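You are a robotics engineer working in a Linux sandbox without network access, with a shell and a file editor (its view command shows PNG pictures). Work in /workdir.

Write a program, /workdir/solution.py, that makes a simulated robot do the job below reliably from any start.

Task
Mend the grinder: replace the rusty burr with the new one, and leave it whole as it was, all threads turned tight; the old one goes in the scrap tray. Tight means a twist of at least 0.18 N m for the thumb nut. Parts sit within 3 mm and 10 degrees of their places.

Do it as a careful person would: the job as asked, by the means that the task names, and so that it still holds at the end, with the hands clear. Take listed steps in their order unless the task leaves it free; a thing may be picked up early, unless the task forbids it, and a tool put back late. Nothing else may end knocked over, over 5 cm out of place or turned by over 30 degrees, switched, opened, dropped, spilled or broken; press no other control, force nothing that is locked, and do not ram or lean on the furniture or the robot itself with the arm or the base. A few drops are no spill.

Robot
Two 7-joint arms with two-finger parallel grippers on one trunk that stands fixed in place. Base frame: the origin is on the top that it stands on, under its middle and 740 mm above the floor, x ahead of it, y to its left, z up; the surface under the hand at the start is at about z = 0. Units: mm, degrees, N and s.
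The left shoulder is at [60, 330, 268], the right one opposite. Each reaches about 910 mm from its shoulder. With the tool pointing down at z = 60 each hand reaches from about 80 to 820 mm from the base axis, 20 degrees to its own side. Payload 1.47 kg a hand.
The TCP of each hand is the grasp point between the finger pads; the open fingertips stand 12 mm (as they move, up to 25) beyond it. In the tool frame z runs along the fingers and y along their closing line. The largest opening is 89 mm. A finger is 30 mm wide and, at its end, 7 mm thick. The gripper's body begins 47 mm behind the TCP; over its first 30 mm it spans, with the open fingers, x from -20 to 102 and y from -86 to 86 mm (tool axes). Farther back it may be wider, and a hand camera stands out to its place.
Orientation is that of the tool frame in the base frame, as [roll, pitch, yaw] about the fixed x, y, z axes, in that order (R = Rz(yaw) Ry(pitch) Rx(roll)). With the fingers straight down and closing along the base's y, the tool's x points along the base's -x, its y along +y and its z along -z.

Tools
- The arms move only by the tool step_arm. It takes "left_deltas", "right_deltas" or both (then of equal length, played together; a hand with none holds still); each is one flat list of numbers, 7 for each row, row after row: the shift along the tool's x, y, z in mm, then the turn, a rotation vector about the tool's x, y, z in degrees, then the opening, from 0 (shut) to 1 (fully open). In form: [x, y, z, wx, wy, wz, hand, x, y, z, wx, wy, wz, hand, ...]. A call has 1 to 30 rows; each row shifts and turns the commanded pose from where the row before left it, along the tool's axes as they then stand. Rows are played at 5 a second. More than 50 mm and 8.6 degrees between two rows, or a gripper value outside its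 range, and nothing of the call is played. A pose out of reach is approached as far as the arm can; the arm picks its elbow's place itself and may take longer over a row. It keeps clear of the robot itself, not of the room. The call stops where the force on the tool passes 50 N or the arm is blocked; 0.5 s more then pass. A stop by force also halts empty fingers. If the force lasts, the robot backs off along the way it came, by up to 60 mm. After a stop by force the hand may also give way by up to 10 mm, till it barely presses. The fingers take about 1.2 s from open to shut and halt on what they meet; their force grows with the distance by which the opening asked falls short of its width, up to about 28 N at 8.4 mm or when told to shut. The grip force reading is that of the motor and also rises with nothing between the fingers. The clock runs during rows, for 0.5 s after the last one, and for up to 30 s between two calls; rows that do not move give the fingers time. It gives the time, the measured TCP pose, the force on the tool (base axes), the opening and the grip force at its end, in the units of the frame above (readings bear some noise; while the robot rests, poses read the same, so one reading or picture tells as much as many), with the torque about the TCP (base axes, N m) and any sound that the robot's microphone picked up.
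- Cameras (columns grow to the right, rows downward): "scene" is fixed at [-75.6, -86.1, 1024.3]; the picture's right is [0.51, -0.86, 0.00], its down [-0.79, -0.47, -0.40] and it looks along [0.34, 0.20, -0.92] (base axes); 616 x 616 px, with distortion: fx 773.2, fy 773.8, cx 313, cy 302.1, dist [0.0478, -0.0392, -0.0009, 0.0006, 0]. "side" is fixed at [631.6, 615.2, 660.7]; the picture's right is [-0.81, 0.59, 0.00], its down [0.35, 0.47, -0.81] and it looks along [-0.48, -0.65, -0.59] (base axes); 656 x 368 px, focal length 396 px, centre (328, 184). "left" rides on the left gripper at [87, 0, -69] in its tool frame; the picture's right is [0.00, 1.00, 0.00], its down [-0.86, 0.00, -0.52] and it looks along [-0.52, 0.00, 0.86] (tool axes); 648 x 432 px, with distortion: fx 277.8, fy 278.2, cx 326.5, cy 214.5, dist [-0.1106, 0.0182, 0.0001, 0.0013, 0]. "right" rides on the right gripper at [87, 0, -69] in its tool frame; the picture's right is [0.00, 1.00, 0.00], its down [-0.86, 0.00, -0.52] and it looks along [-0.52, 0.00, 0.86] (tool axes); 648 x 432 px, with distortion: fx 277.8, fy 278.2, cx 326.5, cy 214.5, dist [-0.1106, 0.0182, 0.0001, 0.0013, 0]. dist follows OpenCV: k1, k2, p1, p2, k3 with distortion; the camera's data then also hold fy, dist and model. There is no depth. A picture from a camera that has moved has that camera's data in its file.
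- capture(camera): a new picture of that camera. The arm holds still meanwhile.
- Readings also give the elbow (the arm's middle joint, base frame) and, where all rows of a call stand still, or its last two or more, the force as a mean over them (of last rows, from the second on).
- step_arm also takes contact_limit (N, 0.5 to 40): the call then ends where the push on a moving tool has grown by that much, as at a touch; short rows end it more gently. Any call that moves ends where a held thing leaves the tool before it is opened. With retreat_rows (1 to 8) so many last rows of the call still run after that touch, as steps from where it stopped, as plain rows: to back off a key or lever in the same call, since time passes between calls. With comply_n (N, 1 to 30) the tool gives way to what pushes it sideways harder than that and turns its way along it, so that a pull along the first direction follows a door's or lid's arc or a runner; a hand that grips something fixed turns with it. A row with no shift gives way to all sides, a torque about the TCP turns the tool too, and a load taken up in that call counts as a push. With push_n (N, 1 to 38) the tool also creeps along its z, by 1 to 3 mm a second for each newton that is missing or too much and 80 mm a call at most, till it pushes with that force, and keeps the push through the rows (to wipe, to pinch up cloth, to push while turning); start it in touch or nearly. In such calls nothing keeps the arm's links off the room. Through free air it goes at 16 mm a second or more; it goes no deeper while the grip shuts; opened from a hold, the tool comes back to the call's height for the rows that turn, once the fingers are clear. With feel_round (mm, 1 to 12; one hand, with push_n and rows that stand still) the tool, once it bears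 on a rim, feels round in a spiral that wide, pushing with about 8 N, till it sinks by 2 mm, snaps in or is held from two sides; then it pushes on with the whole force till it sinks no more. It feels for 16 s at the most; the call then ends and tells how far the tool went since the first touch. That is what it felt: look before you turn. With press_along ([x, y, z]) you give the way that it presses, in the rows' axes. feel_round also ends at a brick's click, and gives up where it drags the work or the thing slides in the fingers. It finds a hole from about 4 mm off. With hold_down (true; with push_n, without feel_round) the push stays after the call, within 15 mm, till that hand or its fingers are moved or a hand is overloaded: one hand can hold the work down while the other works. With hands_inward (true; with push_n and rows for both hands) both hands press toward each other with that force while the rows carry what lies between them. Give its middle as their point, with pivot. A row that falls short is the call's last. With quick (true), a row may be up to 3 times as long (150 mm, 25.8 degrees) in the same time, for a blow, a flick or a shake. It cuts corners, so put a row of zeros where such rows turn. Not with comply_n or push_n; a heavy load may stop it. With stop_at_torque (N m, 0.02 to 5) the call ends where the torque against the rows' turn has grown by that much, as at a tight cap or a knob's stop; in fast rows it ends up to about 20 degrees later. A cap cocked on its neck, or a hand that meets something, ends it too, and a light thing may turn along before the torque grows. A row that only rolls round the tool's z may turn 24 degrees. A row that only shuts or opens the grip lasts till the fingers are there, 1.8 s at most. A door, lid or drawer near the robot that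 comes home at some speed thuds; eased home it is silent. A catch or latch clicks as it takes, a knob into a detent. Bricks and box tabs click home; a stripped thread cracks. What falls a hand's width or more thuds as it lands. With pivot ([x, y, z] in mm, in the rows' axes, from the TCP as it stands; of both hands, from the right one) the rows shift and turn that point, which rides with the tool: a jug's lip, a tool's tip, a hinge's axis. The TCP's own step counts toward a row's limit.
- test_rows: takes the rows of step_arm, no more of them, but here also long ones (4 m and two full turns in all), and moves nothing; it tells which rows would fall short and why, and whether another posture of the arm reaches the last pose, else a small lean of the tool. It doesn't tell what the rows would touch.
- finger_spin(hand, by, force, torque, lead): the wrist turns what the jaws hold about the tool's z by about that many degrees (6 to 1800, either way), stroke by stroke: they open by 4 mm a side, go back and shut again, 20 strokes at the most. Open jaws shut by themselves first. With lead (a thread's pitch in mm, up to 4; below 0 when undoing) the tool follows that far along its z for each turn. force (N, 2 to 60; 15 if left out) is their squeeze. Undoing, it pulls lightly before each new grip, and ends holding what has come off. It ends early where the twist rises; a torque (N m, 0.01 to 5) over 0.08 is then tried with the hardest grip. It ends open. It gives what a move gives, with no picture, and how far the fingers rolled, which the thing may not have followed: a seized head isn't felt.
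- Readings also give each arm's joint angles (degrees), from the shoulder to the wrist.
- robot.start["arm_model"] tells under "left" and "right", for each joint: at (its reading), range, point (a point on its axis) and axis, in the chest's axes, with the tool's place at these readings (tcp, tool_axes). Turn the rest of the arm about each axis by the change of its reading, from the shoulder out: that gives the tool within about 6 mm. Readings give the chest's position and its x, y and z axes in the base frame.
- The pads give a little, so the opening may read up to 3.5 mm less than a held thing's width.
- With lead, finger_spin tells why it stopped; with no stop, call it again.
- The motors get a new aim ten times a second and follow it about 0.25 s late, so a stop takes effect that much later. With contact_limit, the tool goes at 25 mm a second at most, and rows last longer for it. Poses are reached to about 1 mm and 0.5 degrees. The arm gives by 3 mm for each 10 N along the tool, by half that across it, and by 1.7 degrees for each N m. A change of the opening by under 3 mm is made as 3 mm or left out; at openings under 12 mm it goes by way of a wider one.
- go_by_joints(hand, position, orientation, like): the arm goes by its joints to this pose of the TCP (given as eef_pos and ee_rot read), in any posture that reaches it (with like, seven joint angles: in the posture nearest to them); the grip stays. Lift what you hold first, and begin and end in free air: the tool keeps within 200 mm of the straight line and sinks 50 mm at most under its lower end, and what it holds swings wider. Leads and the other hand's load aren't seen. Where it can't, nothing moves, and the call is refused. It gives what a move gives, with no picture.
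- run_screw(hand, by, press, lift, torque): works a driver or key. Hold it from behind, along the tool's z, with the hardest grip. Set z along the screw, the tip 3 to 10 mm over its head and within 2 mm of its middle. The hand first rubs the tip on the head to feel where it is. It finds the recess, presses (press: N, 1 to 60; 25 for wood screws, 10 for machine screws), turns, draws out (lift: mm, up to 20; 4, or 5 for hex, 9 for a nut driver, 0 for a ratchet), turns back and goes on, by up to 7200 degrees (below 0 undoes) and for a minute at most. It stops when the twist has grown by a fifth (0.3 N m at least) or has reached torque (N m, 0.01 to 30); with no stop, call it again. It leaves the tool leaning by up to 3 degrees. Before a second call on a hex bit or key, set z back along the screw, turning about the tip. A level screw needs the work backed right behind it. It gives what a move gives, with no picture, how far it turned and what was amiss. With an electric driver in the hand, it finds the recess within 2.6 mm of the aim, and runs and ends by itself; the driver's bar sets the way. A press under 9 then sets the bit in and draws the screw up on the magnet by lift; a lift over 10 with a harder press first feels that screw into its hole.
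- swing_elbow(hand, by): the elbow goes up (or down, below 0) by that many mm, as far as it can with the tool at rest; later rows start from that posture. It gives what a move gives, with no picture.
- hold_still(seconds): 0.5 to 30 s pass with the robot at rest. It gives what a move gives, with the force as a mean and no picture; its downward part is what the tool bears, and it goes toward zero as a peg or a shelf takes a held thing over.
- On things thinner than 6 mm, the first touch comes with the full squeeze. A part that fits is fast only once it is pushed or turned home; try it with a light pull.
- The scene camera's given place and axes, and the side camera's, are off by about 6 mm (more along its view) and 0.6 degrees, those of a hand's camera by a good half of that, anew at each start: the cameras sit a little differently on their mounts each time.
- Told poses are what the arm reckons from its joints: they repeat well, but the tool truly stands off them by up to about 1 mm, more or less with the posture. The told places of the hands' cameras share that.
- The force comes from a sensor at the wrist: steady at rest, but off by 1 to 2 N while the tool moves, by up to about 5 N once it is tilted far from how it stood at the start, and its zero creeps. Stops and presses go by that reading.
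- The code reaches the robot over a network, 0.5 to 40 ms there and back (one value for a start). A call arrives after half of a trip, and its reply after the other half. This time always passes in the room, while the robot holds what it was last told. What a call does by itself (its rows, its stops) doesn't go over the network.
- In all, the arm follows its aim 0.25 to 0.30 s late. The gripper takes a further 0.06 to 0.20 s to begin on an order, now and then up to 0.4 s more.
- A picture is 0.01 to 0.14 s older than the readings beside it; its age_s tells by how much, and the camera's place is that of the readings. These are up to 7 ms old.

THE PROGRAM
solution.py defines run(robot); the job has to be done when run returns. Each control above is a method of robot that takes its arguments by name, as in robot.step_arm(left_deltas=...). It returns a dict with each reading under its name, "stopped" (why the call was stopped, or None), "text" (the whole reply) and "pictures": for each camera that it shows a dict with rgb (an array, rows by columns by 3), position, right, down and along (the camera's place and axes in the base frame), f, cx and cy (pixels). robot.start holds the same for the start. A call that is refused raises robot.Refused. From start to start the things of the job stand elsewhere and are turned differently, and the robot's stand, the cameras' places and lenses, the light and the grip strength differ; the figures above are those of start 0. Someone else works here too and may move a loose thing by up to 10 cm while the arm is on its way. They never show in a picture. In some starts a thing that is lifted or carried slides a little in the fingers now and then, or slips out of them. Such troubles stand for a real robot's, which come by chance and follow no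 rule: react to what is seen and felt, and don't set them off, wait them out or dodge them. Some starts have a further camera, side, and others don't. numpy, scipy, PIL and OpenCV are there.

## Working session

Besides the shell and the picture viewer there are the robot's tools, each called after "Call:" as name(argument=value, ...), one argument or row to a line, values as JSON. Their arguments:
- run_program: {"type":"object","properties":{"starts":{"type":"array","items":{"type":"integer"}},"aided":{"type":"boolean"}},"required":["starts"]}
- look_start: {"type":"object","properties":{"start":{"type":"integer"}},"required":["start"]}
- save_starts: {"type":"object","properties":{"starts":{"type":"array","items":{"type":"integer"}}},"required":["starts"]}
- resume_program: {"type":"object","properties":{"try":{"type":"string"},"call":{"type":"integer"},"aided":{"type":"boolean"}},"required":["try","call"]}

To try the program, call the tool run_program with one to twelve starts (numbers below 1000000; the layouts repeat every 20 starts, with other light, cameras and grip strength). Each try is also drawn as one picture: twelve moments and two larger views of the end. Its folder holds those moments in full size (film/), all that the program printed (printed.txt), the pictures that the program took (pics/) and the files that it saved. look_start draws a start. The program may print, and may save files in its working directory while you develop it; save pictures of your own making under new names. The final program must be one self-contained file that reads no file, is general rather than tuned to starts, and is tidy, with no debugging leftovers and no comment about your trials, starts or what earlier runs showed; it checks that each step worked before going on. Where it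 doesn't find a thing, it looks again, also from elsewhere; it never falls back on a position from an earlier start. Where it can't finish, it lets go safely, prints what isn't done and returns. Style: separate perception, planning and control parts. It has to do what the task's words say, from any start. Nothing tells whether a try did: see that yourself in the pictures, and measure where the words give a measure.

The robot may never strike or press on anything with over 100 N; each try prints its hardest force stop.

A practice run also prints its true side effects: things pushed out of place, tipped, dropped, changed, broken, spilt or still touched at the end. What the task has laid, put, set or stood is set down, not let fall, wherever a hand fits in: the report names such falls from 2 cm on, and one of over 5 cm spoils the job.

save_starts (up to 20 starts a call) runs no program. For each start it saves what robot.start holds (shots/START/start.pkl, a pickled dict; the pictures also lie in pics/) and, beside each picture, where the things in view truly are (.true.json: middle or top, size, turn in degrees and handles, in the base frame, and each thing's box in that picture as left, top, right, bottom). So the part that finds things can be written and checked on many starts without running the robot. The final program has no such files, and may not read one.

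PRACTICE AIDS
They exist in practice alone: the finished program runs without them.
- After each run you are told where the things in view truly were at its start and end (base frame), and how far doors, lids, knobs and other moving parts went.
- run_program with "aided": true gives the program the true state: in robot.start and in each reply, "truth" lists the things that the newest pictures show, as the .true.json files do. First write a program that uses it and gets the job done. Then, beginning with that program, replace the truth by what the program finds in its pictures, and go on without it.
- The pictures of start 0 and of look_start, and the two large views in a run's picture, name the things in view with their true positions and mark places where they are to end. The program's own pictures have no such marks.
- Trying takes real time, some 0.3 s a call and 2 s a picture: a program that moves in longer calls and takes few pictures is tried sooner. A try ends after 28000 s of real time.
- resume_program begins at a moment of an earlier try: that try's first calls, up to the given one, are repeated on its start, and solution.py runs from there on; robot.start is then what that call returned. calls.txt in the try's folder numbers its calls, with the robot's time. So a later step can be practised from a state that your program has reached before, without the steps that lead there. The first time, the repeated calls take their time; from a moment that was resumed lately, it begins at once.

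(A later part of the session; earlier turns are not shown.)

View /workdir/tmp/a.png

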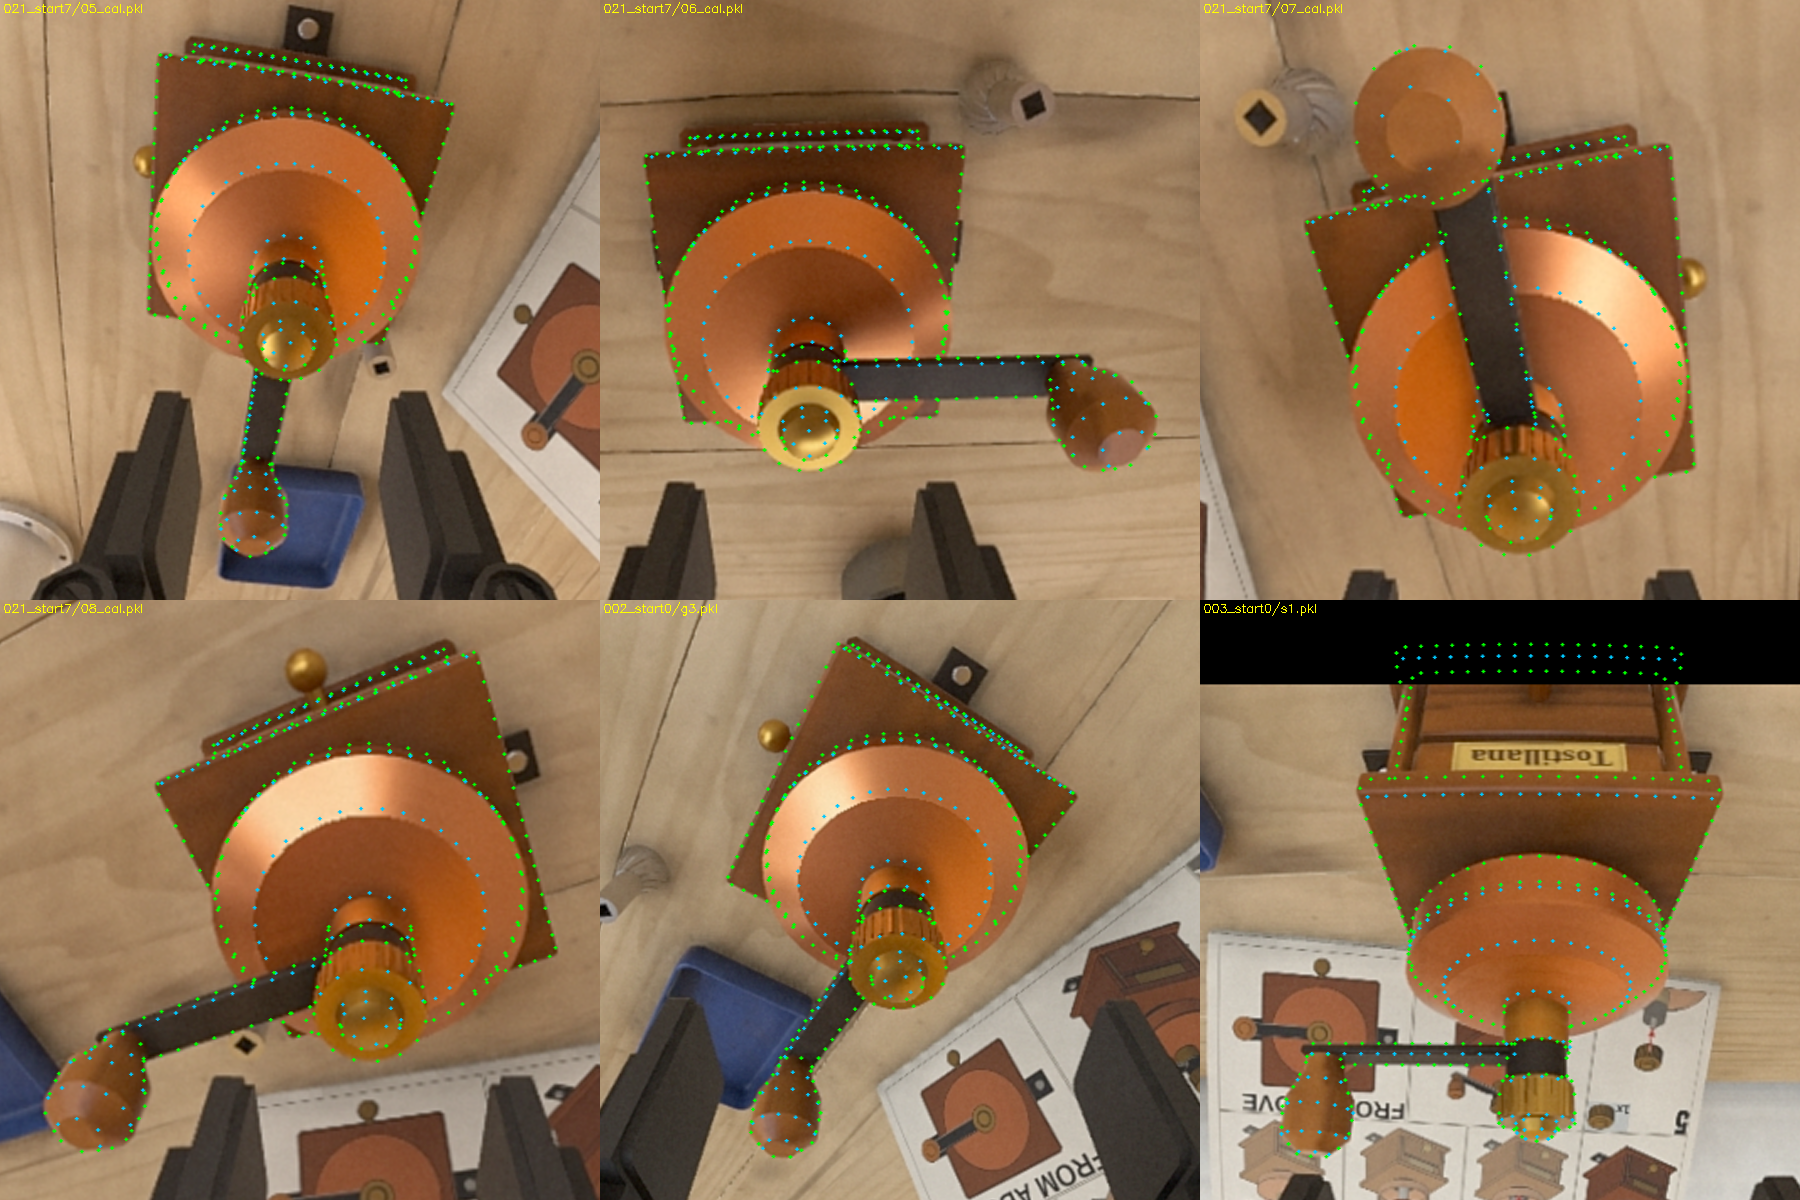

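```bash
cd /workdir; ls . src dev runs; cat src/g0.py src/s0.py
```

```text
.:
dev
pics
runs
shots
solution.py
src
start0
tmp

dev:
a1.py
a2.py
base.py
crop.py
e1.py
e10.py
e11.py
e12.py
e13.py
e14.py
e15.py
e2.py
e3.py
e4.py
e5.py
e6.py
e7.py
e8.py
e9.py
eng0.py
h0.py
h1.py
lay.py
pk2png.py
sheet.py
t1.py

runs:
002_start0
003_start0
004_start0
005_start0
006_start0
007_start0
008_start0
009_start0
010_start0
011_start0
012_start0
013_start0
014_start0
015_start0
016_start0
017_start1
017_start2
017_start3
017_start4
018_start2
018_start4
019_start2
020_start2
020_start4
021_start2
021_start4
021_start5
021_start7
022_start7
023_start10
023_start11
023_start12
023_start13
023_start8
023_start9

src:
g0.py
s0.py
import math
import re
from dataclasses import dataclass

import cv2
import numpy as np
from numpy.linalg import inv, norm
from scipy import ndimage
from scipy.spatial.transform import Rotation

UP = np.array([0.0, 0.0, 1.0])


def wrap(angle, period=360.0):
    return (angle + period / 2) % period - period / 2


def heading(angle):
    return np.array([math.cos(math.radians(angle)), math.sin(math.radians(angle)), 0.0])


def bearing(vector):
    return math.degrees(math.atan2(vector[1], vector[0]))


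def unit(vectors):
    return vectors / np.maximum(norm(vectors, axis=-1, keepdims=True), 1e-9)


def turn(axis, angle):
    return Rotation.from_rotvec(np.asarray(axis, float) * angle, degrees=True).as_matrix()


def frame(at=(0, 0, 0), axes=np.eye(3)):
    pose = np.eye(4)
    pose[:3, :3], pose[:3, 3] = axes, at
    return pose


def apply(pose, points):
    return points @ pose[:3, :3].T + pose[:3, 3]


def nudge(step):
    """The small motion of a shift (mm) and a rotation vector (degrees)."""
    return frame(step[:3], turn(step[3:], 1.0))


def tilt_of(pose):
    return math.degrees(math.acos(np.clip(pose[2, 2], -1, 1)))
class Shape:
    """A rigid thing made of turned solids and boxes, as voxels, surface points and edges.

    lathes: (colour, centre, profile); the profile's (radius, height) points go round it anticlockwise.
    boxes: (colour, lowest corner, highest corner).
    """

    def __init__(self, lathes=(), boxes=(), voxels=True):
        self.lathes = [(c, np.array(at, float), np.array(p, float)) for c, at, p in lathes]
        self.boxes = [(c, np.array(lo, float), np.array(hi, float)) for c, lo, hi in boxes]
        spans = [(lo, hi) for _, lo, hi in self.boxes]
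        for _, at, profile in self.lathes:
            r, z = profile[:, 0].max(), profile[:, 1]
            spans.append((at + [-r, -r, z.min()], at + [r, r, z.max()]))
        low, high = np.min(spans, (0, 1)), np.max(spans, (0, 1))
        self.middle, self.size = (low + high) / 2, norm(high - low)
        self.spacing = self.size / 45
        if voxels: self._fill(np.floor(low) - 2, np.ceil(high) + 2)
        self._trace()

    def _fill(self, low, high):
        x, y, z = np.ix_(*[np.arange(a, b) + 0.5 for a, b in zip(low, high)])
        labels = np.zeros((x.size, y.size, z.size), np.uint8)
        for colour, at, profile in self.lathes:
            section = np.zeros((4 * z.size, 4 * (x.size + y.size)), np.uint8)
            cv2.fillPoly(section, [np.int32(4 * (profile + [0, at[2] - low[2]]))], 1)
            labels[section[np.int32(4 * (z - low[2])), np.int32(4 * np.hypot(x - at[0], y - at[1]))] > 0] = colour
        for colour, lo, hi in self.boxes:
            labels[(x > lo[0]) & (x < hi[0]) & (y > lo[1]) & (y < hi[1]) & (z > lo[2]) & (z < hi[2])] = colour
        self.corner, self.core = low, ndimage.binary_erosion(labels > 0)
        cells = np.argwhere((labels > 0) & ~self.core)
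        cells = np.random.default_rng(0).permutation(cells)
        self.skin, self.colours = cells + low + 0.5, labels[tuple(cells.T)]

    def _trace(self):
        """Rows of a point on a sharp edge, the edge's direction and the normals of its two faces."""
        rows = []
        for _, at, profile in self.lathes:
            sides = unit(np.diff(profile, axis=0))
            for (r, z), before, after in zip(profile[1:], sides, sides[1:]):
                for angle in np.linspace(0, 360, int(6.3 * r / self.spacing), endpoint=False):
                    out = heading(angle)
                    rows.append([at + r * out + z * UP, np.cross(UP, out),
                                 before[1] * out - before[0] * UP, after[1] * out - after[0] * UP])
        for _, lo, hi in self.boxes:
            for k in range(3):
                along, a, b = np.roll(np.eye(3), -k, axis=0)
                count = int((hi - lo)[k] / self.spacing)
                for p, q in ((a, b), (a, -b), (-a, b), (-a, -b)):
                    for s in (np.arange(count) + 0.5) / max(count, 1) * 2 - 1:
                        rows.append([(lo + hi) / 2 + (hi - lo) / 2 * (p + q + s * along), along, p, q])
        self.edges = np.array(rows)

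    def _limbs(self, eye):
        """Where lines of sight graze the turned solids."""
        points, tangents = [], []
        for _, at, profile in self.lathes:
            off = eye - at
            for (r0, z0), (r1, z1) in zip(profile, profile[1:]):
                cosine = (r0 + (r1 - r0) * (off[2] - z0) / (z1 - z0)) / (norm(off[:2]) + 1e-6) if z1 > z0 else 2
                count = round(math.hypot(r1 - r0, z1 - z0) / self.spacing)
                for sign in (1, -1) if abs(cosine) < 1 else ():
                    out = heading(bearing(off) + sign * math.degrees(math.acos(cosine)))
                    side = (r1 - r0) * out + (z1 - z0) * UP
                    points += [at + r0 * out + z0 * UP + side * (k + 0.5) / count for k in range(count)]
                    tangents += [unit(side)] * count
        return np.reshape(points, (-1, 3)), np.reshape(tangents, (-1, 3))

    def hides(self, points, eye):
        """Whether the shape lies between each point and the eye, all in its own frame."""
        steps = np.arange(1.5, self.size, 1.5)[:, None, None]
        cells = np.int32(points - self.corner + steps * unit(eye - points))
        return self.core.flat[np.ravel_multi_index(cells.T, self.core.shape, mode='clip')].any(1)

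    def outline(self, eye):
        """Points, directions and weights of the edges seen from the eye; silhouettes weigh most."""
        facing = (np.einsum('nkd,nd->nk', self.edges[:, 2:], eye - self.edges[:, 0]) > 0).sum(1)
        limbs, along = self._limbs(eye)
        points = np.vstack([self.edges[facing > 0, 0], limbs])
        tangents = np.vstack([self.edges[facing > 0, 1], along])
        weights = np.r_[np.where(facing[facing > 0] == 1, 1.0, 0.4), np.ones(len(limbs))]
        seen = ~self.hides(points, eye)
        return points[seen], tangents[seen], weights[seen]
```

```bash
cd /workdir; cat dev/eng0.py dev/t1.py
```

```text
exec(open('/workdir/src/g0.py').read()); exec(open('/workdir/src/s0.py').read())
import pickle,glob
from PIL import Image
class Picture:
    def __init__(s,shot,mount=None):
        s.rgb=shot['rgb']; s.told=frame(shot['position'],np.column_stack([shot['right'],shot['down'],shot['along']])); s.mount=np.eye(4) if mount is None else mount
        s.f=np.array([shot['f'],shot.get('fy',shot['f'])]); s.c=np.array([shot['cx'],shot['cy']]); s.dist=shot.get('dist',[0]*5)
        s.tone=cv2.GaussianBlur(np.log(s.rgb.astype(np.float32)+15),(0,0),0.7)
    @property
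    def pose(s): return s.told@s.mount
    def project(s,P,mount=None):
        q=apply(inv(s.pose if mount is None else s.told@mount),P); z=np.maximum(q[...,2],1); x,y=q[...,0]/z,q[...,1]/z; r=np.minimum(x*x+y*y,9); k1,k2,p1,p2,k3=s.dist
        return np.stack([x*k+2*p1*x*y+p2*(r+2*x*x),y*k+p1*(r+2*y*y)+2*p2*x*y],-1)*s.f+s.c
def sample(img,uv): return cv2.remap(img,np.float32(uv),None,cv2.INTER_LINEAR,borderMode=cv2.BORDER_REPLICATE)
def match(pic,shape,pose,sig):
    eye=apply(inv(pose),pic.pose[:3,3]); P,T,W=shape.outline(eye)
    uv=pic.project(apply(pose,P)); t=unit(pic.project(apply(pose,P+.1*T))-uv); n=np.c_[-t[:,1],t[:,0]]
    ok=(uv>4).all(1)&(uv<np.array(pic.rgb.shape[1::-1])-4).all(1); P,W,uv,n=P[ok],W[ok],uv[ok],n[ok]
    if not len(P): return None
    s=np.arange(-2.5*sig-1.5,2.5*sig+1.6,.5); prof=sample(pic.tone,uv[:,None]+s[:,None]*n[:,None])
    g=norm(prof[:,2:]-prof[:,:-2],axis=2); s=s[1:-1]
    peak=(g[:,1:-1]>=g[:,2:])&(g[:,1:-1]>g[:,:-2]); val=peak*np.sqrt(g[:,1:-1])*np.exp(-s[1:-1]**2/2/sig**2); j=val.argmax(1)+1; i=np.arange(len(P))
    a,b,c=g[i,j-1],g[i,j],g[i,j+1]; off=s[j]+.25*(a-c)/np.minimum(a-2*b+c,-1e-6); st=np.where(val.max(1)>0,b*b/(b*b+.1**2),0)
    return P,uv+off[:,None].clip(-50,50)*n,n,W*st,off,W
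def fit(shape,pose,pics,slack,sigs=(6,4,3,2,1.5,1,1),mount=False):
    total=np.zeros(12); prior=np.r_[slack,[4,4,4,.5,.5,.5] if mount else [1e-4]*6]
    for sig in sigs:
        M=[(p,match(p,shape,pose,sig)) for p in pics]; M=[(p,m) for p,m in M if m]
        def moved(d): c=frame(apply(pose,shape.middle)); return c@nudge(d[:6])@inv(c)@pose
        def res(d): return np.concatenate([((p.project(apply(moved(d),m[0]),p.mount@nudge(d[6:]))-m[1])*m[2]).sum(1) for p,m in M])
        r0=res(np.zeros(12)); J=np.array([(res(e*.01)-r0)/.01 for e in np.eye(12)]).T; w0=np.concatenate([m[3] for p,m in M]); d=np.zeros(12)
        for _ in range(4):
            w=w0/(1+((r0+J@d)/(sig/2))**2)/(sig*1.5)**2
            d=-np.linalg.solve(J.T@(w[:,None]*J)+np.diag(prior**-2.),J.T@(w*r0)+total/prior**2)
        total+=d; pose=moved(d)
        if mount:
            m=pics[0].mount@nudge(d[6:])
            for p in pics: p.mount=m
    q=sum((m[3]*np.exp(-(m[4]/1.2)**2/2)).sum() for p,m in M)/sum(m[5].sum() for p,m in M)
    return pose,q
def load(f,mount=None):
    r=pickle.load(open(f,'rb')); k,p=list(r['pictures'].items())[0]; P=Picture(p,mount); P.rep=r; P.cam=k; P.name=f; return P
def overlay(pic,items,size=600,pad=1.15):
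    uvs=[];ws=[]
    for shape,pose in items:
        P,T,W=shape.outline(apply(inv(pose),pic.pose[:3,3])); uvs.append(pic.project(apply(pose,P))); ws.append(W)
    uv=np.vstack(uvs); W=np.concatenate(ws); c=(uv.max(0)+uv.min(0))/2; h=min((uv.max(0)-uv.min(0)).max()/2*pad+3,400); k=size/2/h
    A=np.array([[k,0,size/2-k*c[0]],[0,k,size/2-k*c[1]]]); im=cv2.warpAffine(pic.rgb,A,(size,size),flags=cv2.INTER_CUBIC); im=np.uint8(255*(im/255.)**.8)
    for q,w in zip(uv*k+A[:,2],W): cv2.circle(im,tuple(np.int32(q*16).tolist()),20,(0,255,0) if w==1 else (0,200,255),-1,cv2.LINE_AA,4)
    cv2.putText(im,pic.name[5:],(3,12),0,.4,(255,255,0),1); return im
def sheet(ims,cols,out):
    ims=list(ims)+[np.zeros_like(ims[0])]*(-len(ims)%cols); Image.fromarray(np.vstack([np.hstack(ims[i:i+cols]) for i in range(0,len(ims),cols)])).save(out)
exec(open('/workdir/dev/eng0.py').read())
def lift(L,z): return [(c,np.add(a,[0,0,z]),p) for c,a,p in L]
NUT=[(1,(0,0,0),[(0,0),(13.5,0),(13.5,14),(7.5,14),(7,17.5),(4,19.6),(0,20)])]
LID=[(2,(0,0,0),[(0,0),(50,0),(50,2),(36,12),(12.5,18),(12.5,36),(0,36)])]
CR=[(3,(0,0,0),[(0,0),(11,0),(11,14),(0,14)]),(4,(80,0,0),[(0,4),(6,4),(9,14),(12.5,24),(11.5,34),(6,40),(0,40)])]
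CB=[(3,(5,-6,0),(86,6,4))]
HOP=[(2,(0,0,0),[(0,86),(27,86),(50,104),(50,114),(0,114)])]
BOX=[(5,(-58,-58,78),(58,58,86)),(5,(-50,-50,8),(50,50,78)),(5,(-56,-56,0),(56,56,8))]
G=Shape(HOP+lift(LID,114)+lift(CR,150)+lift(NUT,164),BOX+[(c,np.add(a,[0,0,150]),np.add(b,[0,0,150])) for c,a,b in CB])
pics=[load(f) for f in sorted(glob.glob('runs/021_start7/0[4-8]*.pkl'))]
pose=frame((270,70,0),turn(UP,-90))
pose,q=fit(G,pose,pics,[5,5,.01,.01,.01,3],sigs=(10,8,6,4,3,2,1.5,1,1),mount=True); print(pose.round(2),q,pics[0].mount.round(4))
p0=[load('runs/002_start0/g%d.pkl'%i) for i in (1,2,3)]+[load('runs/003_start0/s1.pkl')]
pose0,q=fit(G,frame((270,120,0),turn(UP,-90)),p0,[.1,.1,.01,.01,.01,.1],sigs=(10,8,6,4,3,2,1.5,1,1),mount=True); print(q,p0[0].mount.round(4))
sheet([overlay(p,[(G,pose)]) for p in pics[1:]]+[overlay(p,[(G,pose0)]) for p in p0[2:]],3,'tmp/a.png')
```

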